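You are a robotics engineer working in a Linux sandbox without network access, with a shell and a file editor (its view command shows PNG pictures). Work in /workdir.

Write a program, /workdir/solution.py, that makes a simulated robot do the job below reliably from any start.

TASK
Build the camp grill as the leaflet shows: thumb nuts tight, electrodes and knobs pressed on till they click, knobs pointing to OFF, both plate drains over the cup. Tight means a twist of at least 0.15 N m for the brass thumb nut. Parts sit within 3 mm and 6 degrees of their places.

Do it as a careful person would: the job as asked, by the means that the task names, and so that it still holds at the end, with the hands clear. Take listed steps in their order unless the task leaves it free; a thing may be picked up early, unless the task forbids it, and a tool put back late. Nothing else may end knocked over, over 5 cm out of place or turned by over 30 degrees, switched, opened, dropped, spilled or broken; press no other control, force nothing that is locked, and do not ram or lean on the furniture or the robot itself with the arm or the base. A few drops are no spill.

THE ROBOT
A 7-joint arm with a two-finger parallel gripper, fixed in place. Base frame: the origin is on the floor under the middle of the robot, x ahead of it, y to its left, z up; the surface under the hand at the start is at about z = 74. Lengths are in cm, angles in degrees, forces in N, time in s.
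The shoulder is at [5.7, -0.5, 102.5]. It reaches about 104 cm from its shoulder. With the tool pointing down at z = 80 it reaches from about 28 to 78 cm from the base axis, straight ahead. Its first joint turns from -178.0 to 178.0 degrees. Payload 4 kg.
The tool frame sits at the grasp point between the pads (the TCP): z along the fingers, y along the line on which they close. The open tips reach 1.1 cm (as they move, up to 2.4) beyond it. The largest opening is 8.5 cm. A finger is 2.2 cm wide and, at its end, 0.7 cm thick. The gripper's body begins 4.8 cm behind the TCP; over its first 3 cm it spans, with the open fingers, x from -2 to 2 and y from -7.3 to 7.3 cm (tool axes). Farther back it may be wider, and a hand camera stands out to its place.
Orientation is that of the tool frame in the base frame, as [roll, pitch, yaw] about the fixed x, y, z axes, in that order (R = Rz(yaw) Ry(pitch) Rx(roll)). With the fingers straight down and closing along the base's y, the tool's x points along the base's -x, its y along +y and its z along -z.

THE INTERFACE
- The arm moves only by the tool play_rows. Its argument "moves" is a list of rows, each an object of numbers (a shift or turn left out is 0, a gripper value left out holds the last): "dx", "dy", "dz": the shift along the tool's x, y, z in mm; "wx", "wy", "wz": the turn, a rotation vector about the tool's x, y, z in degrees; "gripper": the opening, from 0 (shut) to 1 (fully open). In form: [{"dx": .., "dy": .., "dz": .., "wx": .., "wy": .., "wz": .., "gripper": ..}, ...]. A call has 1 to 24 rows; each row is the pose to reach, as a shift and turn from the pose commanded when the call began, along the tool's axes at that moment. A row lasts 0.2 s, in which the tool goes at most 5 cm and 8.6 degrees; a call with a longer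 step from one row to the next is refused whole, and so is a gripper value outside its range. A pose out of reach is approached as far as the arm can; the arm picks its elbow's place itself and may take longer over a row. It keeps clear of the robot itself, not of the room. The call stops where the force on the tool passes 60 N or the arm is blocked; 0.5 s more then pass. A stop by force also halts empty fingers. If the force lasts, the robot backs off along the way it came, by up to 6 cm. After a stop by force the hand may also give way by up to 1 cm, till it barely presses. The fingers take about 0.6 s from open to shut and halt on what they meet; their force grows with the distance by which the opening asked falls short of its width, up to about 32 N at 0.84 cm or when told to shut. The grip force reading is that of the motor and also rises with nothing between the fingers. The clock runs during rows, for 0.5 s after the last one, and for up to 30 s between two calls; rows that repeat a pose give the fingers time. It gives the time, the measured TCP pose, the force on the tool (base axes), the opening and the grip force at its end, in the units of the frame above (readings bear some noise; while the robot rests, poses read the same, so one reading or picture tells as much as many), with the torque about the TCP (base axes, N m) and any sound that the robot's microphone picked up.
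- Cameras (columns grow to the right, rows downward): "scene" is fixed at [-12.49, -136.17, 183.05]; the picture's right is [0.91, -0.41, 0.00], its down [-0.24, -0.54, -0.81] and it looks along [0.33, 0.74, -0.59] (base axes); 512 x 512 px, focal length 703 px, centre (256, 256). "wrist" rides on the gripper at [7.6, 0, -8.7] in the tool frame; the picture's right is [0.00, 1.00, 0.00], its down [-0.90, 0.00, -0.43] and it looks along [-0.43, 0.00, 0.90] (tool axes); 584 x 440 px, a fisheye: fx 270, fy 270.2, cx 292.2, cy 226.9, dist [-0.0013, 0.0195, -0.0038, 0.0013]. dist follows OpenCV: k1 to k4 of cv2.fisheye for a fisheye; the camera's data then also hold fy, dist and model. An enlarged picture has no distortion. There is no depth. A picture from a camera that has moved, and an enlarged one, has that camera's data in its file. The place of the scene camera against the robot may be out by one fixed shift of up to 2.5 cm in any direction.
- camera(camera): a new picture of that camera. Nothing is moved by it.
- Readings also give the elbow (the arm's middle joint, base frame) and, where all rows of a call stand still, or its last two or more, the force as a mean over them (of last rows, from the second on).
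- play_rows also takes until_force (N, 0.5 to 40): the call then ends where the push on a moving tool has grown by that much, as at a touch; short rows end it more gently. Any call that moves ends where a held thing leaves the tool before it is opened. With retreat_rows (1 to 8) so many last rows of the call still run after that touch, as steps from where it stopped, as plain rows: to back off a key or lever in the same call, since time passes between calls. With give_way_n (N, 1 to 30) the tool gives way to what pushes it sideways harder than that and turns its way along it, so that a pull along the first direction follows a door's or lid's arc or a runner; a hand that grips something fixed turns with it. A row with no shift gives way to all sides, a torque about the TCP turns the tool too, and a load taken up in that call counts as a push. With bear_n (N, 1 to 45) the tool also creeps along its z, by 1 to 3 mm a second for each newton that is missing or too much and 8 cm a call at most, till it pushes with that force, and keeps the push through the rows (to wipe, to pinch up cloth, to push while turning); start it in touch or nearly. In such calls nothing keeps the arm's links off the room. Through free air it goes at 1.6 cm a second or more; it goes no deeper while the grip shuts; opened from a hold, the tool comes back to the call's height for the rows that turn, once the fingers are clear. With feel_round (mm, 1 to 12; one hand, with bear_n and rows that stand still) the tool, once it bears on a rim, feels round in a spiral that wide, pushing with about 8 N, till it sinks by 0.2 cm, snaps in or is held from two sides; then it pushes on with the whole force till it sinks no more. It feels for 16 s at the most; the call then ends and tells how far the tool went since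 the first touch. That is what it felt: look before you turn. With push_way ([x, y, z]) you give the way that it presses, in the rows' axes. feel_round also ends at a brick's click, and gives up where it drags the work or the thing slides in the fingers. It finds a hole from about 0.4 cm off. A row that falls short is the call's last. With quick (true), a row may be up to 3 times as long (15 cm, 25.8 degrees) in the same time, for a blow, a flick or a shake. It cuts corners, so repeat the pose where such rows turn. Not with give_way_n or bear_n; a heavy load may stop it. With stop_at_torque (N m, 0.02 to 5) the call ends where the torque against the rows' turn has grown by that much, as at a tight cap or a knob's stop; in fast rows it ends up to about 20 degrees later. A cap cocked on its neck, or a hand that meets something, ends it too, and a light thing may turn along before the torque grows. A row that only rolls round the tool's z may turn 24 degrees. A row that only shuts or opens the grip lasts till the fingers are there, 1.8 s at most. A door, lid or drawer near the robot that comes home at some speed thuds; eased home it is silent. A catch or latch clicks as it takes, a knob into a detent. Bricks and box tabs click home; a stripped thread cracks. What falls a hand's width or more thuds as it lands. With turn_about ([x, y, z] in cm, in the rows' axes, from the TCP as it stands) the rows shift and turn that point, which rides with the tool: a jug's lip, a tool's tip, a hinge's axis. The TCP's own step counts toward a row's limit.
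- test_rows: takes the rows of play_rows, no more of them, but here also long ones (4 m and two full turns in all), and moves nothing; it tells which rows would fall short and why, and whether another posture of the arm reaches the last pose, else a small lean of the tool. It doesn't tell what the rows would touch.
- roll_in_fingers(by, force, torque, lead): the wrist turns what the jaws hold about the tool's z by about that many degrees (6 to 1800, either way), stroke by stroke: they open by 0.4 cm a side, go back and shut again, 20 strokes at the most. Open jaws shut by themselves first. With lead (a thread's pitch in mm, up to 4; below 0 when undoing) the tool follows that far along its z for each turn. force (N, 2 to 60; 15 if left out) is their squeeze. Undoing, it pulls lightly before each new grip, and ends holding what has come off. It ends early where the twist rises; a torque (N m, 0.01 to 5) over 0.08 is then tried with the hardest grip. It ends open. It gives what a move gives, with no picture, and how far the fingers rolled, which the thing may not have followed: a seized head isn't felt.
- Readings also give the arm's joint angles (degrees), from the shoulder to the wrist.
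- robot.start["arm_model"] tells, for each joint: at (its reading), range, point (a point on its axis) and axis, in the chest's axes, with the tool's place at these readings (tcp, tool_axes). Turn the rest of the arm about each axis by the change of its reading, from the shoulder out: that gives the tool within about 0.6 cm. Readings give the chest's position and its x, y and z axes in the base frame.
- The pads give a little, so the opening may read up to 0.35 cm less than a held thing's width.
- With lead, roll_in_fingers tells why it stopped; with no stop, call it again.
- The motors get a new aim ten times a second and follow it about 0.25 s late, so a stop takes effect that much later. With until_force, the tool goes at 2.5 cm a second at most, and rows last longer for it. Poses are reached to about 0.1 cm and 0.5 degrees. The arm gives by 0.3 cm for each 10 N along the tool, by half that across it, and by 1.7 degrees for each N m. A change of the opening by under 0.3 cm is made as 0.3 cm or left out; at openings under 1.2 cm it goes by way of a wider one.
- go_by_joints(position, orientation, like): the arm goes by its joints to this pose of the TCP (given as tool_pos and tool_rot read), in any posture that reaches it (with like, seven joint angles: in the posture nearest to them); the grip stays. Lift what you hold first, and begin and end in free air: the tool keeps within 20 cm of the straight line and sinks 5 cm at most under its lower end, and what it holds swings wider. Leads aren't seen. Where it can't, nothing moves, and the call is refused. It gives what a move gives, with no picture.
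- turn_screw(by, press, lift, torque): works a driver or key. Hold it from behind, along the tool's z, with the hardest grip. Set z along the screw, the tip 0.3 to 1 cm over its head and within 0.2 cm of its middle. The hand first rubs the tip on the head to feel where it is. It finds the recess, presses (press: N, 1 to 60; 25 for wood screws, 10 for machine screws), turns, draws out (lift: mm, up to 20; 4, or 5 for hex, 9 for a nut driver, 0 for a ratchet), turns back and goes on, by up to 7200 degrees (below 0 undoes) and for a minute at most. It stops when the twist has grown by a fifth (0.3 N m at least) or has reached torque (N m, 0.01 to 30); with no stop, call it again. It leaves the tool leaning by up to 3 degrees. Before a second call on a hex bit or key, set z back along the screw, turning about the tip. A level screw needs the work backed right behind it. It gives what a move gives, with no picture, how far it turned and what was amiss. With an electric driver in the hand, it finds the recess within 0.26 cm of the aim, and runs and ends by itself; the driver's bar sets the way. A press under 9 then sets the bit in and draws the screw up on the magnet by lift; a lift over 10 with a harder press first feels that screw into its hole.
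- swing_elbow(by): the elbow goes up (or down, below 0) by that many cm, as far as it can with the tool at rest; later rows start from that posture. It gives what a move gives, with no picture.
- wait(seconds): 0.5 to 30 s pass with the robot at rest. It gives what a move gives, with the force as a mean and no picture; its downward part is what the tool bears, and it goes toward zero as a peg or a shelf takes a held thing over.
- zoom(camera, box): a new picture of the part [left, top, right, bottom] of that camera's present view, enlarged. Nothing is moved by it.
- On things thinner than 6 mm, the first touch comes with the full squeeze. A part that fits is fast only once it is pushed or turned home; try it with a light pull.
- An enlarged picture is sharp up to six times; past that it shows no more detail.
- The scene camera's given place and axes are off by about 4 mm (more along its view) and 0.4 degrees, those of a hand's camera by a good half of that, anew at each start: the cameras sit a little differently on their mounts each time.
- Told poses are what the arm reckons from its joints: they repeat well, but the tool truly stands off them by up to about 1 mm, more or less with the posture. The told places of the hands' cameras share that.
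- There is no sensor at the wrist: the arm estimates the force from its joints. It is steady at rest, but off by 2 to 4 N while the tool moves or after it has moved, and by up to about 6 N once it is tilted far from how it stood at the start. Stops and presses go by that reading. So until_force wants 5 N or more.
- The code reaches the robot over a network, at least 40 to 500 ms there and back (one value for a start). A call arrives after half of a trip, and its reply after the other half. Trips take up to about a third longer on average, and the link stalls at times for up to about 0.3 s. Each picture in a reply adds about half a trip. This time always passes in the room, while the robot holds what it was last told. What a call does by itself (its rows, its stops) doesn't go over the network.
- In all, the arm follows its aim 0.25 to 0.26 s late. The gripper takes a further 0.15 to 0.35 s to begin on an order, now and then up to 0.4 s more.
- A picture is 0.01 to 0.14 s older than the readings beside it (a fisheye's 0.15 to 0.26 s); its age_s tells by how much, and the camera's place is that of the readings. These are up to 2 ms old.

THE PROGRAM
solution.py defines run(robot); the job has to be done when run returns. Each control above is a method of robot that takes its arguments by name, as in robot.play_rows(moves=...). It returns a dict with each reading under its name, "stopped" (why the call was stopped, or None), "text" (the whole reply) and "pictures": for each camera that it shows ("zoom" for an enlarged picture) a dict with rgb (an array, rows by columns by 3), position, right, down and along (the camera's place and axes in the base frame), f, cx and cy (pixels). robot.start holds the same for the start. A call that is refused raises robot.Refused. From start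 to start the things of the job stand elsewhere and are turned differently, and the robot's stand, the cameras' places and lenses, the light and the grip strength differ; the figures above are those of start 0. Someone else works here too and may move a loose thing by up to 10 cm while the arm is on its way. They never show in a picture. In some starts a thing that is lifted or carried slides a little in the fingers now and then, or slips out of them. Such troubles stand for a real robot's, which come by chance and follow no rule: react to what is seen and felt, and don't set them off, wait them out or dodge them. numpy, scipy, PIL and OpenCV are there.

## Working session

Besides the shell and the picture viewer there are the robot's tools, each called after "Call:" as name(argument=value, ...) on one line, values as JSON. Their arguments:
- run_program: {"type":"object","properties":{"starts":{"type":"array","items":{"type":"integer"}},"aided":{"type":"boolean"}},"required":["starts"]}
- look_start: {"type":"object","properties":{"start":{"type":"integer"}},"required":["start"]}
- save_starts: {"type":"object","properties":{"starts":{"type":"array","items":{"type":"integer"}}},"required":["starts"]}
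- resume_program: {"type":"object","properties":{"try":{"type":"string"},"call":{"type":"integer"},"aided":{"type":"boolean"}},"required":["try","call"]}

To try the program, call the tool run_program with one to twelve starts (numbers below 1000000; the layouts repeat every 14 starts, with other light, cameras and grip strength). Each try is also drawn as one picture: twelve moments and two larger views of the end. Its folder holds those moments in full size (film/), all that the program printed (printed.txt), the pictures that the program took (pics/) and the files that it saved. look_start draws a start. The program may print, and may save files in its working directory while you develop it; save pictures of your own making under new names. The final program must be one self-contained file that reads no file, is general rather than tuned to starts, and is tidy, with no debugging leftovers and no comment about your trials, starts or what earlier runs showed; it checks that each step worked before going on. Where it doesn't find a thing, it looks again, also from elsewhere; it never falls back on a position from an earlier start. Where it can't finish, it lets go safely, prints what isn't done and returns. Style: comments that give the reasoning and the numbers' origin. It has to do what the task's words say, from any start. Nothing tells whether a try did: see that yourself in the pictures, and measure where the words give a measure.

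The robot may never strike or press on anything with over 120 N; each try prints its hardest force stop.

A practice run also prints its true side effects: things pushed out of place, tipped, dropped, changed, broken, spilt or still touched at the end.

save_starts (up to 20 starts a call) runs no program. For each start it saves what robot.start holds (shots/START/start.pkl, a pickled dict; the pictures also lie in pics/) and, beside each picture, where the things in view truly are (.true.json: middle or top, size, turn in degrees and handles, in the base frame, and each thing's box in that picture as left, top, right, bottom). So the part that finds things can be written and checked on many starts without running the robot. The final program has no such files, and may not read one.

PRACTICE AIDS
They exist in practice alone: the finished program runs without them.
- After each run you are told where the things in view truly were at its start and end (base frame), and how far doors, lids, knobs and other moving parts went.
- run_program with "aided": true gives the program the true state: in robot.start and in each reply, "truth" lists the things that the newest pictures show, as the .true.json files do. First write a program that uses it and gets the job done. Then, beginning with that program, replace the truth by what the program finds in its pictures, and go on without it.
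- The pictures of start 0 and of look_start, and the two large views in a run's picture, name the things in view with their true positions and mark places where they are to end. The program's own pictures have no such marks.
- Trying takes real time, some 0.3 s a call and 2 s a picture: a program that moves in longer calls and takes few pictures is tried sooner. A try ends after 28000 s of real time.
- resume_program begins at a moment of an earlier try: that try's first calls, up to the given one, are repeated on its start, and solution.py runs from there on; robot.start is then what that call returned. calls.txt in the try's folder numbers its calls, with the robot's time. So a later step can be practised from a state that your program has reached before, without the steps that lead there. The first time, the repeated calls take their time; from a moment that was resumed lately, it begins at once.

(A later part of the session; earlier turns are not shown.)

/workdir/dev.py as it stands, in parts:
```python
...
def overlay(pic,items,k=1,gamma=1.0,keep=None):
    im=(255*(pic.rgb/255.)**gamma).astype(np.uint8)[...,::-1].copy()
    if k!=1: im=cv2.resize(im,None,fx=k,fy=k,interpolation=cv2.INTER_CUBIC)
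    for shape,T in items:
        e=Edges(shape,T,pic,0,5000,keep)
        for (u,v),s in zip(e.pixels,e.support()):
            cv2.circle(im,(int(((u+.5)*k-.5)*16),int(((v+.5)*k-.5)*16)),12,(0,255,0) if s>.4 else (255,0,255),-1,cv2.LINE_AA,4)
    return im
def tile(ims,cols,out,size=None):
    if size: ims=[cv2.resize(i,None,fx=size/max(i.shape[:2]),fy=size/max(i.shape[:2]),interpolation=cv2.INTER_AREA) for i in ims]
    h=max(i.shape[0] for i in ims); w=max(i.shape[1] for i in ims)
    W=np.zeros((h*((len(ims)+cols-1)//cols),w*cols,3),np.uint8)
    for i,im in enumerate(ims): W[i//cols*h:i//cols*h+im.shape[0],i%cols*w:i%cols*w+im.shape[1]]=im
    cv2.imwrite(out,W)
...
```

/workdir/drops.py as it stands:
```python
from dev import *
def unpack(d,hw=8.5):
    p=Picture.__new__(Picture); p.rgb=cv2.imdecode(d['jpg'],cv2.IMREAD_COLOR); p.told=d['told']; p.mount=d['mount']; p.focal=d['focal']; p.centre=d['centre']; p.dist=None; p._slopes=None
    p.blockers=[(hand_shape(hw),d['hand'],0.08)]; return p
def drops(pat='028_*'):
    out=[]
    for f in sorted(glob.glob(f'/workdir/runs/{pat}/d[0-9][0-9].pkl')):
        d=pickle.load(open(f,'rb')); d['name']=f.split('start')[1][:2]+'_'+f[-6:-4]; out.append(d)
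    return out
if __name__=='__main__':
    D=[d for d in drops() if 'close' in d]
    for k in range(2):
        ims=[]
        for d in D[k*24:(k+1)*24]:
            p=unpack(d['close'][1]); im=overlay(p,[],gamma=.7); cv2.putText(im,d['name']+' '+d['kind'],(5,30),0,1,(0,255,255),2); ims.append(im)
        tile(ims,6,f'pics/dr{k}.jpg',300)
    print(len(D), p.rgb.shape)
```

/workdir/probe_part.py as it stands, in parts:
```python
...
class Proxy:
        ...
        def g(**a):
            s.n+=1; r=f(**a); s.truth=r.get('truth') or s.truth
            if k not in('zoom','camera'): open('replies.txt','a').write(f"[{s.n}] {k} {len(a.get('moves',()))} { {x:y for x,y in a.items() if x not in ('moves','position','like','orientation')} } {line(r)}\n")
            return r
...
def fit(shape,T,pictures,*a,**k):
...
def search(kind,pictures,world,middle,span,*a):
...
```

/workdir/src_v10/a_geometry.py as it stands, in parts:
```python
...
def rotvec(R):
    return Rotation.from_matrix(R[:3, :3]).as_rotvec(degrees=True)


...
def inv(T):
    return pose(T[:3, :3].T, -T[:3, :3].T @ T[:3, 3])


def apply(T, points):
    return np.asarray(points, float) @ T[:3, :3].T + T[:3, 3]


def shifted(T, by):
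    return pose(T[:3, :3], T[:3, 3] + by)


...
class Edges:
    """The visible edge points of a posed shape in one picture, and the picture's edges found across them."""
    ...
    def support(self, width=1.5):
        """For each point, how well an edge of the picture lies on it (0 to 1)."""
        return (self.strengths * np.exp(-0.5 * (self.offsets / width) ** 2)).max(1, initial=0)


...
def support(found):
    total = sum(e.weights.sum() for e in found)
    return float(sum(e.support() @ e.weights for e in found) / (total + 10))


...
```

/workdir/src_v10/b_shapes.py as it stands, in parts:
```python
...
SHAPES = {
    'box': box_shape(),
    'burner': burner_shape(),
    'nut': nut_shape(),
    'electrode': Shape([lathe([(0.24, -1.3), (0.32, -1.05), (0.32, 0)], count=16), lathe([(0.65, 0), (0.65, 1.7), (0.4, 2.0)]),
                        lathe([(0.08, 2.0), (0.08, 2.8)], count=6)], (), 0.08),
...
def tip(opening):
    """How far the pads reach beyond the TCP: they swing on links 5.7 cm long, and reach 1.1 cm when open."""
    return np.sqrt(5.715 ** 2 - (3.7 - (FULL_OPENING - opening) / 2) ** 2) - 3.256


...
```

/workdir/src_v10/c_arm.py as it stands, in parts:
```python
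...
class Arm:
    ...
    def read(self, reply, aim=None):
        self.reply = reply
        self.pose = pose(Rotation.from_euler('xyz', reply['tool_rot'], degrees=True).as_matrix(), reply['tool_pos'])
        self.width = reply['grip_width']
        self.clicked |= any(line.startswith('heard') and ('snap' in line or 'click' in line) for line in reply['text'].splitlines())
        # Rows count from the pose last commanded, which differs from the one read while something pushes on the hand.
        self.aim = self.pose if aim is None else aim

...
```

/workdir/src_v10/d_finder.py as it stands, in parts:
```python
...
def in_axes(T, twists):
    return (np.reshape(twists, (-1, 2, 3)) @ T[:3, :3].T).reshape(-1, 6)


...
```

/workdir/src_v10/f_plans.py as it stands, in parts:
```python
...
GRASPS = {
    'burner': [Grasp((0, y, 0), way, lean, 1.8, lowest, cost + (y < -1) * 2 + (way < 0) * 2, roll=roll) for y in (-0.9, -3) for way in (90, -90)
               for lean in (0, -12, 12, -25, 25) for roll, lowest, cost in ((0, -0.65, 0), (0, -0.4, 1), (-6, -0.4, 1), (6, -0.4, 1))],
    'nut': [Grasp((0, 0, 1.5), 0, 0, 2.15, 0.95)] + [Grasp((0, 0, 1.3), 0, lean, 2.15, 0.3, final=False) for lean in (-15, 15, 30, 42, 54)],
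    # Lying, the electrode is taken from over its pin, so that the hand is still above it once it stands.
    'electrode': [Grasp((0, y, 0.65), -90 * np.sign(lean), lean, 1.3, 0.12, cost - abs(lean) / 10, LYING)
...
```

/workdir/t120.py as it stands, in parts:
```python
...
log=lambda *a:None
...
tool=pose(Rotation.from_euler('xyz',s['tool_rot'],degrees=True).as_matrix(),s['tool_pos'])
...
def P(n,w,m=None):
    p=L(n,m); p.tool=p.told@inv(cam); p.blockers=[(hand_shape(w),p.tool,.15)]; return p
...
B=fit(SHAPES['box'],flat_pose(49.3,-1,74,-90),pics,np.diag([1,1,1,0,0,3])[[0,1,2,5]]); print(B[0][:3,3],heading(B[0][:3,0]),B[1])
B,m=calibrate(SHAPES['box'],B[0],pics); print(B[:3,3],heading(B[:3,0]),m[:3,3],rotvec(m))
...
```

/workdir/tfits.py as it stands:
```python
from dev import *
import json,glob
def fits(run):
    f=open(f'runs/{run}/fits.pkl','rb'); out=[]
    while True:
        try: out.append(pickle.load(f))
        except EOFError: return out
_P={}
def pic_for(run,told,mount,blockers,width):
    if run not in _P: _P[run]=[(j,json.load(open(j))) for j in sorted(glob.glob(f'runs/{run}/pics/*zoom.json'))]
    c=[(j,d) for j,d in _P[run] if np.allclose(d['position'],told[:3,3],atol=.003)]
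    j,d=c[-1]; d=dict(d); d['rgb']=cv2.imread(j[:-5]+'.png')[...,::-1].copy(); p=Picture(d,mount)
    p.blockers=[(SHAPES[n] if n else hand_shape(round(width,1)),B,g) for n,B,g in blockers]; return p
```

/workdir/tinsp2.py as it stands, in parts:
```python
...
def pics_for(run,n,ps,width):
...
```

View /workdir/pics/m.jpg

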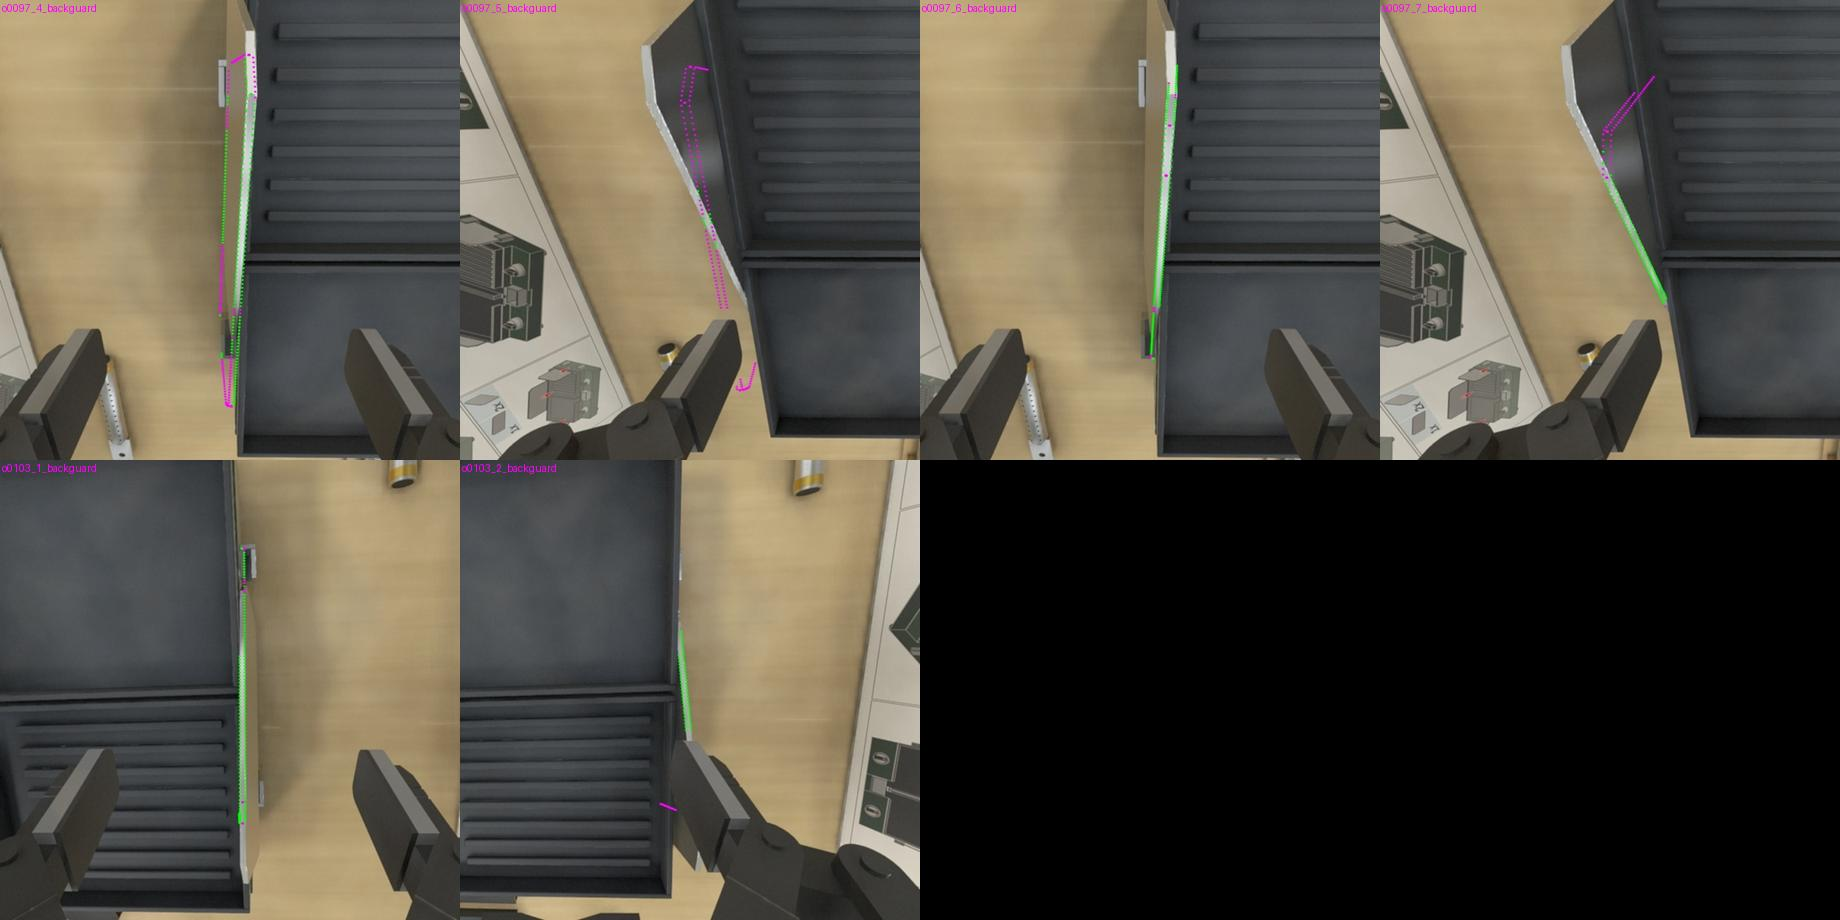

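```bash
cd /workdir && cat > t120d.py <<'E'
exec(open('t120.py').read().split("ims=[]")[0])
for n in (643,650,693,699,706,712):
    p=P(n,0.3,m); S=SHAPES['side guard']; g=GRASPS['side guard'][0]
    T0=p.tool@inv(g.pose); pinch=apply(p.tool,(0,0,tip(.3)-.8)); out=[]
    for dx in (0,-3,-2,-1,1,2,3):
        T,sh=fit(S,shifted(T0,dx*p.tool[:3,0]),[p],in_axes(p.tool,np.diag([.3,.06,.1,.2,.7,.3])),pinch); d=inv(p.tool)@T@inv(inv(p.tool)@T0)
        v=apply(d,(0,0,tip(.3)-.8))-(0,0,tip(.3)-.8); out.append('%.2f(x%.1f z%.1f)'%(sh,v[0],v[2]))
    print(n,*out)
E
python3 t120d.py | tail -6; cat > thand.py <<'E'
from tinsp2 import *
import os
for run in sys.argv[1:]:
    L=open(f'runs/{run}/log.txt').read(); ins={int(a) for a in re.findall(r'\[(\d+)\] in hand',L)}; seen=set()
    for n,kind,T,freedom,pivot,r,hand,width,ps in fits(run):
        if n not in ins or n in seen or 'guard' not in kind: continue
        seen.add(n); S=SHAPES[kind]; P=pics_for(run,n,ps,width); out=[]
        for dx in (0,-3,-2,-1,1,2,3):
            U,sh=fit(S,shifted(T,dx*T[:3,0]),P,freedom if dx==0 else in_axes(hand,np.diag([.3,.06,.1,.2,.7,.3])),pivot); out.append((sh,(inv(T)@U)[0,3]))
        far=max([o for o in out if abs(o[1]-out[0][1])>.4]); m=re.search(r'\[%d\] in hand (.*)'%n,L); la=re.search(r'landed (\S+)',L[m.end():])
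        print(run[4:],n,kind[:4],'narrow %.2f (%.1f)'%out[0],'far %.2f (%.1f)'%far,'|',m[1][:50],'landed',la and la[1],'<<<'*(far[0]>out[0][0]),flush=True)
E
python3 thand.py 052_start22 052_start20 052_start16 052_start24 | cut -c1-150
```

```text
643 0.32(x0.0 z0.0) 0.72(x-2.4 z0.0) 0.72(x-2.4 z-0.0) 0.41(x-0.8 z0.1) 0.31(x0.7 z-0.0) 0.30(x2.5 z0.0) 0.30(x2.5 z0.0)
650 0.46(x-0.6 z-0.0) 0.63(x-2.6 z0.0) 0.72(x-2.4 z-0.0) 0.46(x-0.7 z0.0) 0.31(x0.6 z0.0) 0.31(x2.0 z0.0) 0.33(x3.0 z0.0)
693 0.32(x0.6 z0.0) 0.70(x-2.5 z0.0) 0.70(x-2.5 z-0.0) 0.44(x-0.9 z0.1) 0.33(x0.6 z-0.0) 0.29(x2.0 z0.0) 0.31(x3.0 z0.0)
699 0.31(x-0.1 z0.0) 0.67(x-2.5 z0.0) 0.67(x-2.5 z-0.0) 0.43(x-0.9 z0.0) 0.30(x0.6 z-0.0) 0.29(x2.0 z0.0) 0.33(x3.0 z0.0)
706 0.33(x0.5 z0.0) 0.71(x-2.5 z0.0) 0.70(x-2.5 z-0.0) 0.44(x-1.0 z0.0) 0.33(x0.5 z0.0) 0.32(x2.0 z0.0) 0.35(x3.0 z0.0)
712 0.41(x-0.6 z0.0) 0.66(x-2.6 z0.0) 0.67(x-2.6 z-0.0) 0.47(x-1.0 z0.0) 0.32(x0.9 z0.0) 0.32(x2.0 z0.0) 0.37(x3.0 z0.0)
start22 83 back narrow 0.78 (0.1) far 0.81 (0.7) | (0.12 0.03 -0.00) (-0.08 0.08 -0.11) 0.78 0.00 landed 1.93 <<<
start22 89 back narrow 0.78 (0.0) far 0.81 (0.7) | (0.02 -0.01 -0.01) (-0.03 0.07 0.02) 0.78 0.00 landed 1.22 <<<
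start22 117 back narrow 0.53 (0.1) far 0.57 (0.7) | (0.15 -0.01 0.00) (-0.13 0.02 0.03) 0.53 0.00 landed 2.25 <<<
start22 123 back narrow 0.56 (0.0) far 0.58 (-0.7) | (-0.00 -0.04 -0.04) (-0.07 -0.07 0.54) 0.56 0.00 landed 2.17 <<<
start22 129 back narrow 0.52 (0.1) far 0.53 (-0.7) | (0.05 -0.02 0.00) (-0.08 0.17 0.28) 0.52 0.00 landed 2.28 <<<
start22 135 back narrow 0.54 (0.0) far 0.54 (-0.8) | (0.06 0.00 -0.01) (-0.09 -0.10 0.08) 0.54 0.00 landed 2.66 
start22 142 back narrow 0.52 (0.2) far 0.57 (-0.7) | (0.12 -0.02 0.10) (0.09 0.60 -0.02) 0.52 0.00 landed 2.43 <<<
start22 148 back narrow 0.52 (-0.1) far 0.56 (-0.8) | (0.29 0.12 0.28) (0.05 -1.05 -1.06) 0.59 0.00 landed 0.28 <<<
start22 171 side narrow 0.35 (-0.0) far 0.63 (-2.6) | (-1.02 0.00 0.15) (0.03 -1.09 -0.43) 0.47 0.00 landed 2.00 <<<
start22 177 side narrow 0.29 (-0.0) far 0.61 (-2.2) | (-0.71 -0.00 0.08) (-0.00 -0.69 0.14) 0.46 0.00 landed 1.95 <<<
start22 183 side narrow 0.32 (-0.0) far 0.61 (-2.0) | (-0.59 0.01 0.20) (0.14 -1.47 -0.15) 0.47 0.00 landed 1.91 <<<
start22 190 side narrow 0.47 (-0.3) far 0.64 (-1.8) | (-0.37 0.00 -0.03) (-0.09 0.17 0.01) 0.47 0.00 landed 1.80 <<<
start22 196 side narrow 0.46 (-0.2) far 0.63 (-1.8) | (-0.19 -0.00 -0.02) (-0.08 0.06 0.10) 0.46 0.00 landed 1.63 <<<
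start22 202 side narrow 0.41 (-0.1) far 0.62 (-1.8) | (-0.09 -0.00 -0.00) (0.00 0.00 -0.11) 0.41 0.00 landed 1.56 <<<
start22 228 side narrow 0.71 (0.0) far 0.69 (-0.7) | (0.05 -0.01 0.00) (-0.02 0.01 -0.10) 0.71 0.00 landed 0.04 
start22 258 side narrow 0.43 (0.0) far 0.65 (-1.6) | (-1.53 -0.00 -0.11) (-0.04 -0.37 -0.08) 0.63 0.00 landed 2.08 <<<
start22 264 side narrow 0.45 (-0.1) far 0.59 (-1.0) | (-0.94 -0.00 -0.06) (0.06 -0.33 -0.04) 0.59 0.00 landed 1.89 <<<
start22 270 side narrow 0.47 (-0.1) far 0.62 (-0.6) | (-0.57 -0.00 -0.07) (0.08 -0.25 -0.09) 0.64 0.00 landed 2.15 <<<
start22 276 side narrow 0.59 (-0.4) far 0.49 (-2.3) | (-0.38 0.01 -0.02) (-0.09 0.09 -0.03) 0.59 0.00 landed 0.17 
start20 83 back narrow 0.70 (0.0) far 0.77 (1.6) | (0.63 -0.00 -0.16) (-0.01 0.38 -0.02) 0.76 0.00 landed 0.39 <<<
start16 87 back narrow 0.61 (-0.1) far 0.69 (-1.7) | (-0.14 -0.01 -0.00) (-0.01 0.04 -0.21) 0.61 0.00 landed 2.64 <<<
start16 93 back narrow 0.62 (-0.3) far 0.70 (-1.7) | (-0.30 0.00 -0.00) (0.00 0.10 -0.01) 0.62 0.00 landed 2.53 <<<
start16 100 back narrow 0.64 (-0.2) far 0.73 (-1.5) | (-0.16 0.01 -0.00) (0.00 0.04 -0.10) 0.64 0.00 landed 2.36 <<<
start16 106 back narrow 0.62 (-0.1) far 0.73 (-1.5) | (-0.09 0.01 -0.00) (0.00 0.02 0.03) 0.62 0.00 landed 2.30 <<<
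start16 112 back narrow 0.63 (-0.0) far 0.75 (-1.4) | (-0.05 -0.01 -0.00) (-0.01 0.01 0.06) 0.63 0.00 landed 2.08 <<<
start16 119 back narrow 0.64 (0.0) far 0.73 (-1.3) | (-1.19 0.01 0.27) (-0.02 -3.19 0.01) 0.77 0.00 landed 2.90 <<<
start16 126 back narrow 0.64 (0.2) far 0.76 (-1.0) | (-0.95 -0.01 0.11) (-0.00 -1.05 0.01) 0.79 0.00 landed 2.81 <<<
start16 132 back narrow 0.62 (-0.0) far 0.76 (-0.7) | (-0.64 0.02 0.03) (0.02 -0.43 -0.05) 0.77 0.00 landed 2.74 <<<
start16 138 back narrow 0.78 (-0.4) far 0.69 (-1.7) | (-0.41 -0.01 -0.01) (-0.01 -0.05 -0.00) 0.78 0.00 landed 1.05 
start16 160 side narrow 0.47 (0.3) far 0.60 (1.5) | (0.33 0.00 -0.00) (0.03 -0.44 -0.10) 0.47 0.00 landed 2.39 <<<
start16 166 side narrow 0.50 (0.2) far 0.59 (1.4) | (0.17 0.00 0.12) (0.02 0.52 -0.05) 0.50 0.00 landed 2.34 <<<
start16 172 side narrow 0.50 (0.1) far 0.62 (1.3) | (0.14 -0.00 -0.03) (0.03 -0.07 -0.06) 0.50 0.00 landed 2.40 <<<
start16 178 side narrow 0.50 (0.0) far 0.60 (1.3) | (0.08 0.00 -0.09) (-0.00 -0.45 -0.02) 0.50 0.00 landed 2.34 <<<
start16 184 side narrow 0.49 (-0.0) far 0.60 (1.2) | (0.02 -0.00 -0.11) (0.02 -0.38 -0.04) 0.49 0.00 landed 2.35 <<<
start16 190 side narrow 0.47 (0.3) far 0.61 (1.3) | (0.31 0.00 -0.05) (0.01 -0.29 -0.03) 0.47 0.00 landed 2.33 <<<
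start16 196 side narrow 0.49 (0.2) far 0.63 (1.1) | (0.17 -0.00 0.01) (-0.01 0.09 0.03) 0.49 0.00 landed 2.35 <<<
start16 202 side narrow 0.49 (0.1) far 0.62 (1.1) | (0.10 -0.00 0.03) (-0.00 0.23 0.02) 0.49 0.00 landed 2.36 <<<
start16 208 side narrow 0.47 (0.1) far 0.61 (1.0) | (0.10 -0.00 0.00) (0.00 0.06 -0.02) 0.47 0.00 landed 2.37 <<<
start16 214 side narrow 0.47 (0.1) far 0.59 (1.0) | (0.98 -0.00 0.20) (-0.04 -1.09 0.05) 0.62 0.00 landed 1.96 <<<
start16 220 side narrow 0.50 (-0.3) far 0.62 (0.5) | (0.52 0.01 0.15) (0.01 -0.09 -0.02) 0.63 0.00 landed 2.16 <<<
start16 226 side narrow 0.58 (0.3) far 0.46 (-0.6) | (0.31 0.01 0.05) (-0.00 0.05 0.03) 0.58 0.00 landed 2.30 
start16 232 side narrow 0.59 (0.2) far 0.48 (-0.9) | (0.17 -0.01 0.05) (-0.01 0.05 -0.00) 0.59 0.00 landed 2.12 
start16 238 side narrow 0.59 (0.1) far 0.47 (-0.8) | (0.12 -0.00 0.03) (-0.00 -0.02 -0.01) 0.59 0.00 landed 1.94 
start16 248 side narrow 0.73 (0.1) far 0.51 (-0.7) | (0.06 -0.00 0.00) (-0.00 0.05 -0.01) 0.73 0.00 landed 0.04 
start16 270 side narrow 0.63 (0.1) far 0.49 (-1.0) | (0.08 0.02 0.00) (0.00 -0.15 -0.20) 0.63 0.00 landed 0.04 
start16 300 side narrow 0.37 (-0.1) far 0.58 (-1.5) | (-1.46 0.02 -0.24) (0.09 0.51 -0.29) 0.60 0.00 landed 1.87 <<<
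start16 306 side narrow 0.41 (0.3) far 0.59 (-0.8) | (-0.84 0.01 -0.13) (0.01 0.40 0.01) 0.60 0.00 landed 1.72 <<<
start16 312 side narrow 0.61 (-0.5) far 0.53 (-1.8) | (-0.49 -0.00 -0.04) (0.01 -0.03 -0.06) 0.61 0.00 landed 1.58 
start16 338 side narrow 0.67 (-0.1) far 0.54 (-3.2) | (0.01 0.01 -0.01) (-0.00 -0.72 -0.20) 0.67 0.00 landed 0.02 
start24 86 back narrow 0.76 (0.0) far 0.80 (2.2) | (0.02 0.00 -0.00) (0.07 0.04 -0.24) 0.76 0.00 landed 2.03 <<<
start24 92 back narrow 0.76 (0.0) far 0.81 (2.2) | (0.03 -0.00 -0.02) (0.07 0.06 -0.08) 0.76 0.00 landed 1.89 <<<
start24 99 back narrow 0.75 (0.0) far 0.79 (1.2) | (0.02 0.00 -0.01) (0.02 0.06 -0.00) 0.75 0.00 landed 1.88 <<<
start24 105 back narrow 0.76 (0.0) far 0.81 (1.2) | (0.03 -0.00 -0.02) (0.01 0.07 0.04) 0.76 0.00 landed 1.81 <<<
start24 111 back narrow 0.76 (0.0) far 0.80 (1.2) | (0.02 -0.00 -0.02) (-0.01 0.03 0.04) 0.76 0.00 landed 1.83 <<<
start24 117 back narrow 0.74 (0.0) far 0.79 (1.2) | (0.02 -0.00 -0.02) (0.03 0.08 -0.02) 0.74 0.00 landed 1.82 <<<
start24 123 back narrow 0.76 (0.0) far 0.82 (2.1) | (0.02 0.01 -0.02) (-0.01 0.09 -0.04) 0.76 0.00 landed 1.87 <<<
start24 129 back narrow 0.76 (-0.0) far 0.81 (1.2) | (-0.05 -0.01 -0.02) (-0.01 0.07 0.11) 0.76 0.00 landed 1.85 <<<
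start24 135 back narrow 0.76 (0.1) far 0.81 (2.1) | (0.08 0.02 -0.02) (-0.01 0.07 -0.09) 0.76 0.00 landed 1.65 <<<
start24 142 back narrow 0.73 (0.1) far 0.77 (2.1) | (0.07 -0.01 -0.02) (0.00 0.05 0.04) 0.73 0.00 landed 1.66 <<<
start24 148 back narrow 0.73 (-0.0) far 0.78 (1.1) | (-0.01 0.01 -0.02) (-0.01 0.08 -0.02) 0.73 0.00 landed 2.26 <<<
start24 154 back narrow 0.75 (0.0) far 0.79 (1.1) | (0.01 -0.01 -0.01) (-0.02 0.02 0.02) 0.75 0.00 landed 2.26 <<<
start24 160 back narrow 0.76 (0.0) far 0.80 (1.1) | (0.01 -0.01 -0.01) (-0.01 0.00 0.02) 0.76 0.00 landed 2.20 <<<
start24 166 back narrow 0.76 (0.1) far 0.81 (2.1) | (0.07 0.00 -0.02) (0.06 0.05 -0.08) 0.76 0.00 landed 2.19 <<<
start24 176 back narrow 0.71 (0.0) far 0.75 (2.5) | (0.03 0.00 -0.00) (-0.05 0.06 0.09) 0.71 0.00 landed 0.23 <<<
start24 199 back narrow 0.69 (-0.0) far 0.79 (-0.5) | (-0.49 0.01 -0.18) (0.08 -0.24 -0.25) 0.79 0.00 landed 0.23 <<<
start24 221 side narrow 0.32 (-0.1) far 0.61 (-2.2) | (-0.67 -0.01 0.29) (0.08 -1.48 -0.41) 0.39 0.00 landed 1.97 <<<
start24 227 side narrow 0.36 (-0.4) far 0.57 (-1.9) | (-0.42 0.01 0.00) (0.01 -0.08 0.01) 0.36 0.00 landed 2.02 <<<
start24 233 side narrow 0.39 (-0.3) far 0.61 (-1.8) | (-0.28 0.01 0.02) (0.01 -0.21 -0.03) 0.39 0.00 landed 2.00 <<<
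start24 239 side narrow 0.41 (-0.2) far 0.63 (-1.7) | (-0.21 -0.02 0.03) (-0.01 -0.24 0.03) 0.41 0.00 landed 2.03 <<<
start24 245 side narrow 0.41 (-0.2) far 0.62 (-1.6) | (-1.40 0.03 -0.15) (-0.05 -1.31 -0.01) 0.54 0.00 landed 2.27 <<<
start24 251 side narrow 0.41 (0.2) far 0.53 (-1.0) | (-1.13 0.00 -0.30) (-0.12 1.87 -0.01) 0.58 0.00 landed 2.01 <<<
start24 257 side narrow 0.56 (-0.6) far 0.41 (-1.6) | (-0.57 -0.01 -0.06) (-0.00 -0.26 -0.02) 0.56 0.00 landed 0.02 
start24 291 side narrow 0.28 (-0.0) far 0.47 (-2.3) | (-0.04 -0.01 0.00) (-0.01 -0.07 -0.29) 0.28 0.00 landed 1.96 <<<
start24 297 side narrow 0.31 (-0.0) far 0.54 (-2.6) | (-0.03 0.00 0.02) (-0.01 -0.05 -0.10) 0.31 0.00 landed 1.90 <<<
start24 303 side narrow 0.31 (-0.0) far 0.53 (-2.3) | (-1.27 0.02 -0.33) (-0.16 -0.44 -0.10) 0.47 0.00 landed 2.13 <<<
start24 309 side narrow 0.32 (-0.1) far 0.53 (-1.8) | (-1.67 0.00 0.25) (-0.13 -3.64 0.02) 0.56 0.00 landed 2.53 <<<
start24 315 side narrow 0.42 (-0.2) far 0.47 (-1.4) | (-0.19 -0.01 -0.10) (0.01 -0.38 -0.01) 0.42 0.00 landed 2.34 <<<
start24 322 side narrow 0.39 (-0.2) far 0.46 (-1.3) | (-1.13 0.01 -0.12) (-0.13 -1.45 0.10) 0.46 0.00 landed 2.47 <<<
start24 328 side narrow 0.39 (-0.0) far 0.51 (-1.0) | (-0.91 0.00 0.14) (0.07 -1.20 0.08) 0.51 0.00 landed 2.42 <<<
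start24 334 side narrow 0.42 (-0.0) far 0.51 (-0.7) | (-0.60 -0.00 0.04) (-0.00 -0.14 -0.09) 0.50 0.00 landed 2.39 <<<
start24 341 side narrow 0.53 (-0.5) far 0.39 (-2.7) | (-0.39 0.01 0.02) (0.01 -0.90 -0.01) 0.53 0.00 landed 2.24 
start24 348 side narrow 0.54 (-0.5) far 0.45 (-2.6) | (-0.33 -0.01 0.03) (0.00 -1.08 -0.02) 0.54 0.00 landed 2.35 
start24 354 side narrow 0.53 (-0.4) far 0.44 (-2.5) | (-0.29 0.00 0.02) (0.02 -0.89 -0.04) 0.53 0.00 landed 2.32 
start24 361 side narrow 0.55 (-0.3) far 0.42 (-2.4) | (-0.24 -0.01 -0.02) (-0.01 -0.37 0.09) 0.55 0.00 landed 2.24 
start24 367 side narrow 0.53 (-0.3) far 0.41 (-2.4) | (-0.20 0.00 -0.00) (0.03 -0.51 -0.04) 0.53 0.00 landed 0.27 
```

```bash
cd /workdir && cat > tslide.py <<'E'
from tinsp2 import *
import os
for run in sys.argv[1:]:
    run=os.path.basename(run); L=open(f'runs/{run}/log.txt').read(); use={int(a):b for a,b in re.findall(r'\[(\d+)\] (in hand|check)',L)}; G=collections.defaultdict(list)
    for f in fits(run):
        if f[0] in use and f[1] not in('box','block') and SHAPES[f[1]].radius>4: G[f[0]].append(f)
    for n,fs in G.items():
        _,kind,T,freedom,pivot,r,hand,width,ps=fs[0]; S=SHAPES[kind]
        if len(fs)>1 and fs[1][5][1]>r[1]+.05: r=fs[1][5]
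        P=pics_for(run,n,ps,width); U=r[0]; way=U[:3,np.ptp(S.corners,axis=0).argmax()]
        alt=[fit(S,shifted(U,by*way),P,freedom,pivot) for by in (-3.6,-2.4,-1.2,1.2,2.4,3.6)]
        V,v=max(alt,key=lambda x:x[1])
        print('%.2f'%(v-r[1]),run[4:],n,use[n].replace(' ','_'),kind.replace(' ','_'),'%.2f'%r[1],'d %.2f'%((V-U)[:3,3]@way),flush=True)
E
(python3 tslide.py runs/049_* > o1.txt &  python3 tslide.py runs/050_* > o2.txt; wait); cat o1.txt o2.txt | wc -l; cat o1.txt o2.txt | sort -rn | head -24
```

```text
573
0.02 start91 538 in_hand back_guard 0.73 d -1.14
0.02 start101 466 in_hand back_guard 0.80 d -0.79
0.01 start94 452 in_hand back_guard 0.79 d -1.13
0.01 start110 74 in_hand burner 0.21 d 1.05
0.00 start97 359 check tent 0.72 d 1.22
-0.00 start95 553 check flat_plate 0.46 d -0.89
-0.01 start92 484 in_hand back_guard 0.78 d -1.18
-0.01 start92 460 in_hand back_guard 0.78 d -1.19
-0.01 start113 507 in_hand back_guard 0.77 d -1.19
-0.01 start112 458 in_hand side_guard 0.58 d -0.99
-0.01 start107 437 in_hand back_guard 0.83 d -0.80
-0.01 start104 493 in_hand back_guard 0.75 d -1.16
-0.01 start100 407 in_hand back_guard 0.79 d -1.19
-0.02 start98 448 in_hand back_guard 0.82 d -1.15
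-0.02 start95 532 check ribbed_plate 0.38 d -1.16
-0.02 start92 490 in_hand back_guard 0.79 d -1.18
-0.02 start92 478 in_hand back_guard 0.78 d -1.18
-0.02 start92 466 in_hand back_guard 0.76 d -1.19
-0.02 start92 454 in_hand back_guard 0.78 d -1.20
-0.02 start112 435 in_hand back_guard 0.82 d -1.16
-0.02 start108 446 in_hand back_guard 0.77 d -1.23
-0.02 start105 605 in_hand back_guard 0.77 d -1.16
-0.02 start103 556 in_hand side_guard 0.64 d -1.13
-0.03 start95 521 in_hand ribbed_plate 0.40 d 1.14
```

```bash
cd /workdir && cat > ttip.py <<'E'
exec(open('t120.py').read().split("ims=[]")[0])
from tinsp2 import fits as FITS, pics_for
import re
cases=[]
for pair in ((657,659),(661,663),(679,681)):
    ps=[P(n,8.5,m) for n in pair]
    for p in ps: p.blockers+=[(t.shape,t.pose,.03) for t in things]
    cases.append((pair,'side guard',B@local,ps,''))
for run,n in (('052_start20',97),('052_start22',211),('052_start16',321)):
    f=[f for f in FITS(run) if f[0]==n and 'guard' in f[1]][0]
    cases.append((run,f[1],f[2],pics_for(run,n,f[8],f[7]),re.search(r'\[%d\]   TRUE(.*?)meant'%n,open(f'runs/{run}/log.txt').read())[1]))
ims=[]
for name,kind,goal,ps,tr in cases:
    S=SHAPES[kind]; spread=np.diag([0.2,0.2,0.25,3,3,2]); print(name,tr)
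    def show(k,r): d=inv(goal)@r[0]; print('   ',k,apply(d,S.middle)-S.middle,rotvec(d).round(0),'%.2f side %.2f'%(r[1],support([Edges(S,r[0],ps[-1],0)])))
    show('narrow',fit(S,goal,ps,spread))
    for k,fr in (('3x',3*spread),('plane',in_axes(goal,np.diag([.8,.2,.8,3,15,1])))):
        r=fit(S,goal,ps,fr); show(k,r)
        r=max([r]+[fit(S,shifted(r[0],by*r[0][:3,0]),ps,spread) for by in (-3.6,-2.4,-1.2,1.2,2.4,3.6)],key=lambda x:x[1]); show(k+' slid',r)
    ims+=[overlay(p,[(S,r[0])]) for p in ps]
tile(ims,6,'pics/m.jpg',320)
E
python3 ttip.py | tail -36
```

```text
[24, 27, 30, 33, 35]
[49.783 -0.998 73.502] -92.00128134266146 0.49535071611603776
[49.717 -1.022 73.752] -91.96696620576905 [ 0.07   0.102 -0.224] [-0.205 -0.064  0.006]Traceback (most recent call last):
  File "/workdir/ttip.py", line 11, in <module>
    cases.append((run,f[1],f[2],pics_for(run,n,f[8],f[7]),re.search(r'\[%d\]   TRUE(.*?)meant'%n,open(f'runs/{run}/log.txt').read())[1]))
                                                          ~~~~~~~~~~~~~~~~~~~~~~~~~~~~~~~~~~~~~~~~~~~~~~~~~~~~~~~~~~~~~~~~~~~~~~~~~~^^^
TypeError: 'NoneType' object is not subscriptable
```

View /workdir/pics/m.jpg

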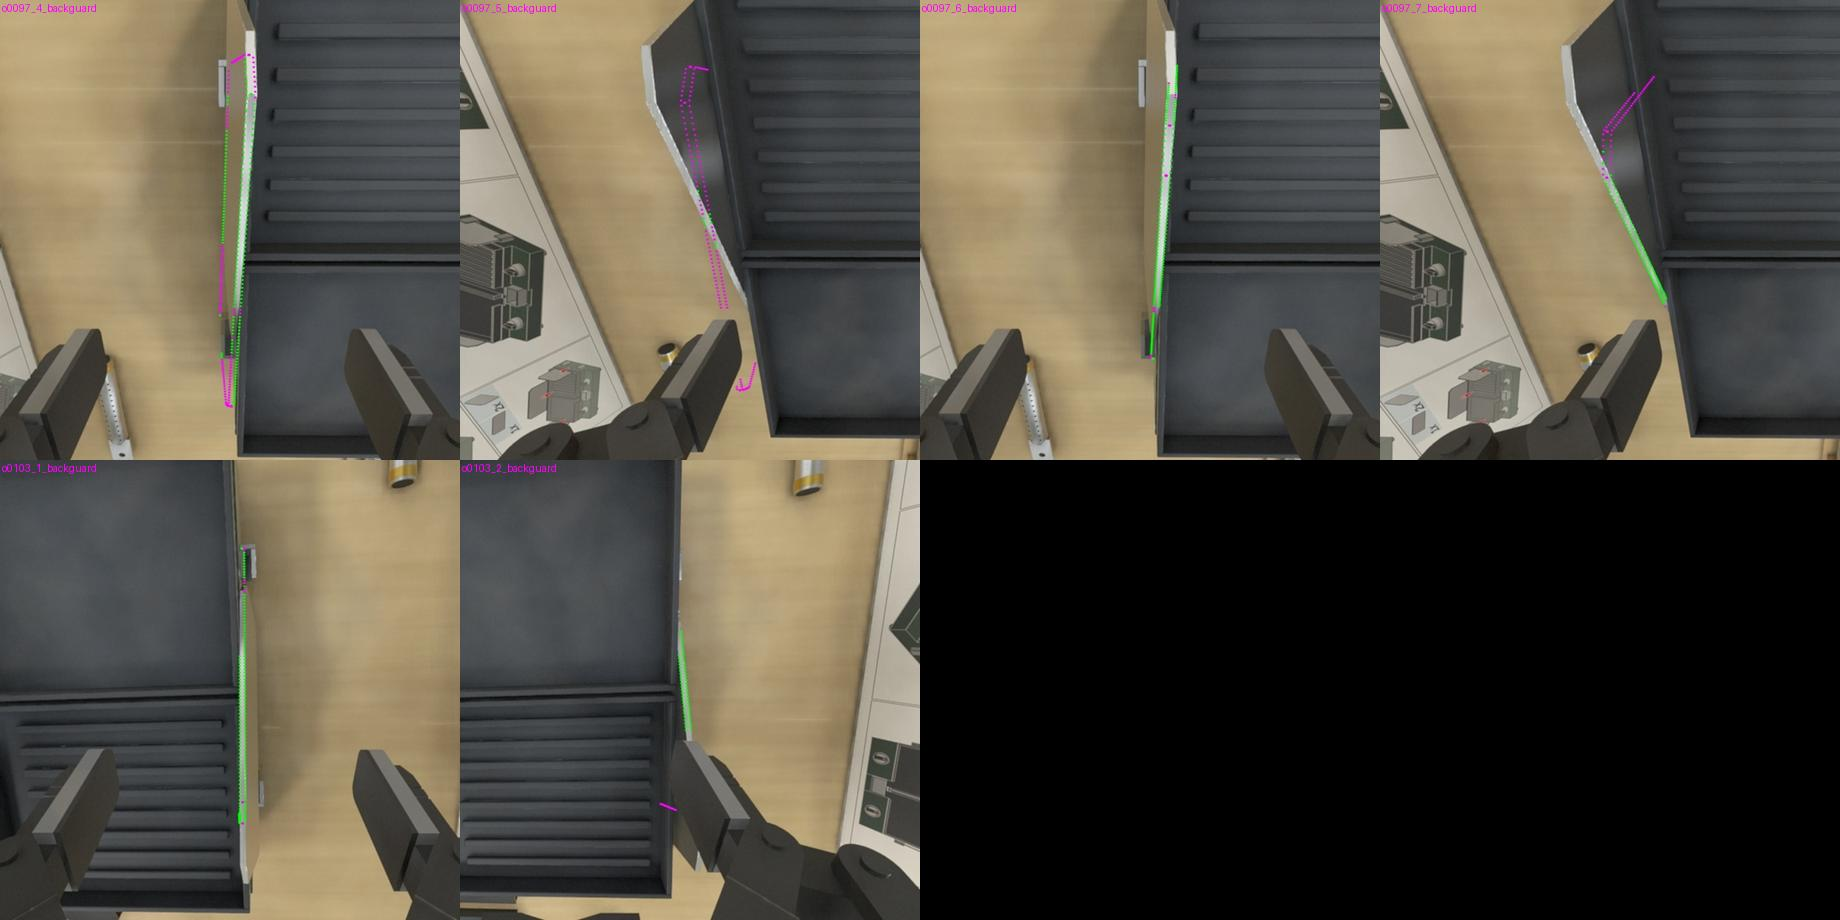

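```bash
cd /workdir && sed -i "s/re.search(r'\\\\\[%d\\\\\]   TRUE(.\*?)meant'%n,/re.search(r'\\\\[(?:%d|%d)\\\\]   (?:TRUE|truth)(.{40})'%(n,n+7),/; s/log.txt').read())\[1\]))/log.txt').read())))/" ttip.py && grep -n "re.search" ttip.py | cut -c1-200; python3 ttip.py | tail -36 | cut -c1-150; grep -h -A9 "has not stayed" runs/052_start22/log.txt runs/052_start16/log.txt | cut -c1-140
```

```text
11:    cases.append((run,f[1],f[2],pics_for(run,n,f[8],f[7]),re.search(r'\[(?:%d|%d)\]   (?:TRUE|truth)(.{40})'%(n,n+7),open(f'runs/{run}/log.txt').read())))
(657, 659) 
    narrow [-0.29  -0.078  0.165] [-0. -0.  1.] 0.36 side 0.03
    3x [-0.251  0.707 -2.517] [ 1.  0. -1.] 0.45 side 0.29
    3x slid [ 3.358  0.788 -2.718] [-1. -0. -0.] 0.73 side 0.67
    plane [-0.368  0.308 -0.07 ] [ 1. 48.  0.] 0.53 side 0.43
    plane slid [ 0.341  0.395 -0.779] [-2. 48.  1.] 0.61 side 0.48
(661, 663) 
    narrow [ 0.014 -0.044 -0.26 ] [1. 2. 1.] 0.46 side 0.14
    3x [ 0.147  0.229 -0.243] [-0. 26.  0.] 0.46 side 0.13
    3x slid [-1.142  0.219  0.312] [-0. 28.  0.] 0.49 side 0.15
    plane [-0.82  -0.098 -0.917] [-0. 43.  0.] 0.57 side 0.37
    plane slid [-2.089 -0.1   -0.115] [-0. 47.  0.] 0.62 side 0.54
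(679, 681) 
    narrow [ 0.011  0.346 -0.002] [ 0.  2. -0.] 0.50 side 0.07
    3x [-0.887  0.342  0.061] [ 0. 27.  0.] 0.57 side 0.21
    3x slid [ 1.252  0.606 -0.827] [ 1. 33.  2.] 0.61 side 0.53
    plane [-0.743  0.018 -0.811] [ 0. 38. -0.] 0.80 side 0.67
    plane slid [-0.743  0.018 -0.811] [ 0. 38. -0.] 0.80 side 0.67
052_start20 <re.Match object; span=(3102, 3153), match='[97]   TRUE ((back (2.40 11.80) 26)) meant ((0.00>
    narrow [ 0.21  -0.141  0.078] [ 5. -2. -2.] 0.37 side 0.07
    3x [-0.099 -0.771 -1.74 ] [ -4. -25.  -2.] 0.65 side 0.50
    3x slid [ 2.504 -0.7   -0.514] [ -2. -25.  -1.] 0.69 side 0.66
    plane [ 0.503 -0.209 -1.456] [  4. -25.   0.] 0.59 side 0.56
    plane slid [ 2.424 -0.23  -0.555] [  4. -25.  -0.] 0.82 side 0.80
052_start22 None
    narrow [ 0.037  0.381 -0.182] [ 1. -1. -0.] 0.38 side 0.04
    3x [-0.28   0.693 -0.937] [ 1. 22.  0.] 0.46 side 0.12
    3x slid [ 0.9    0.732 -1.443] [ 2. 25.  0.] 0.48 side 0.15
    plane [-0.576  0.319 -1.173] [ 0. 13. -0.] 0.49 side 0.10
    plane slid [-0.576  0.319 -1.173] [ 0. 13. -0.] 0.49 side 0.10
052_start16 None
    narrow [0.012 0.216 0.465] [ 1.  0. -0.] 0.57 side 0.24
    3x [-0.034  0.21   1.054] [ 1. 12. -0.] 0.81 side 0.74
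    3x slid [-0.034  0.21   1.054] [ 1. 12. -0.] 0.81 side 0.74
    plane [-0.024  0.159  1.042] [-0. 11. -0.] 0.82 side 0.78
    plane slid [-0.024  0.159  1.042] [-0. 11. -0.] 0.82 side 0.78
[211] TROUBLE the side guard has not stayed in its place t 497.30 z 92.25 F (1.30 1.00 1.80) Tz 0.02 w 8.50  
[219]   truth (((50.50 -17.10 80.90) 48)) cpu 3.56
[219] examine side guard 0.42 (50.64 -17.10 80.98) (-1.09 -0.66 -0.15) tilt 47.56
[219] take fallen side guard Grasp 0.30 (-20.40 49.23 86.24 -5.38 16.72 18.30) -> (-21.56 46.36 86.73 10.16 -28.23 19.79) tilt 0.00
[222] down 0.01 (0.03 -0.04 -0.00)
[223] width 0.27 38.00
[228] in hand (0.05 -0.01 0.00) (-0.02 0.01 -0.10) 0.71 0.00
[228] sight (-0.18 -0.11 0.04) -0.00 0.54
[229] aim (0 0) (0.00 0.03 4.34) (0.02 -0.11 0.20)
[231] landed 0.04 (0.03 -0.04) t 546.60 z 86.80 F (-0.30 0.70 2.90) Tz -0.10 w 0.27  S
--
[321] TROUBLE the side guard has not stayed in its place t 592.60 z 92.42 F (0.00 1.10 -0.50) Tz -0.08 w 8.51  
[329]   truth (((49.50 25.50 83.00) 11)) cpu 3.57
[329] examine side guard 0.53 (49.49 25.44 82.97) (-0.06 -0.09 0.54) tilt 10.53
[329] take fallen side guard Grasp 0.30 (29.99 51.13 87.34 3.79 9.82 -26.47) -> (30.16 50.37 86.41 0.00 0.00 -26.53) tilt 0.00
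[332] down -0.02 (0.05 0.00 -0.03)
[333] width 0.29 36.10
[338] in hand (0.01 0.01 -0.01) (-0.00 -0.72 -0.20) 0.67 0.00
[338] sight (0.01 -0.05 0.07) 0.07 0.53
[339] aim (0 0) (-0.03 0.01 4.32) (0.11 -0.27 0.07)
[341] landed 0.02 (0.03 -0.02) t 630.30 z 86.47 F (-0.70 0.70 0.10) Tz 0.05 w 0.29  S
```

```bash
cd /workdir && cat tsr.py | head -30
```

```text
# replay searches of a run: tsr.py run n1 n2 ...
from drops import *
import time
def stream(f):
    with open(f,'rb') as h:
        while True:
            try: yield pickle.load(h)
            except EOFError: return
def scene(rec):
    n,kind,middle,span,a,things,level,wood,table,bare,plain,pics,res,truth=rec
    w=World.__new__(World); w.level=level; w.wood=wood; w.table=table; w.bare=bare; w.plain=plain; w.misses=[]; w.lost={}; w.strokes=[]
    w.things=[]
    for k,T,placed in things: t=Thing(k,T); t.placed=placed; w.things.append(t)
    w.box=w.things[0]
    ns=min((table+np.roll(table,1,axis=0))/2,key=np.linalg.norm); w.edge=flat_pose(*ns,level,heading(table.mean(0)-ns)-90)
    return w,[unpack(p) for p in pics]
def record(run,n): return next(r for r in stream(f'/workdir/runs/{run}/searches.pkl') if r[0]==n)
if __name__=='__main__':
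    want=[int(x) for x in sys.argv[2:]]
    for rec in stream(f'/workdir/runs/{sys.argv[1]}/searches.pkl'):
        n,kind,middle,span,a=rec[:5]
        if not want: print(n,kind,span,[round(s,2) for s,_ in rec[12][:2]],end='; '); continue
        if n not in want: continue
        w,pics=scene(rec); t0=time.time(); f=search(kind,pics,w,middle,span,*a)
        print(n,kind,span,'%.0fs'%(time.time()-t0),'truth',[(np.round(t['centre'],1).tolist(),t.get('tilt')) for t in rec[13] if kind.split()[0] in t['name']])
        for s,t in f[:6]: print('   %.2f'%s,t.middle.round(1),round(angle(t.pose[:3,2],EZ)),'low %.2f'%(t.corners[:,2].min()-w.level),'edge y %.1f'%(inv(w.edge)@np.r_[t.middle,1])[1])
```

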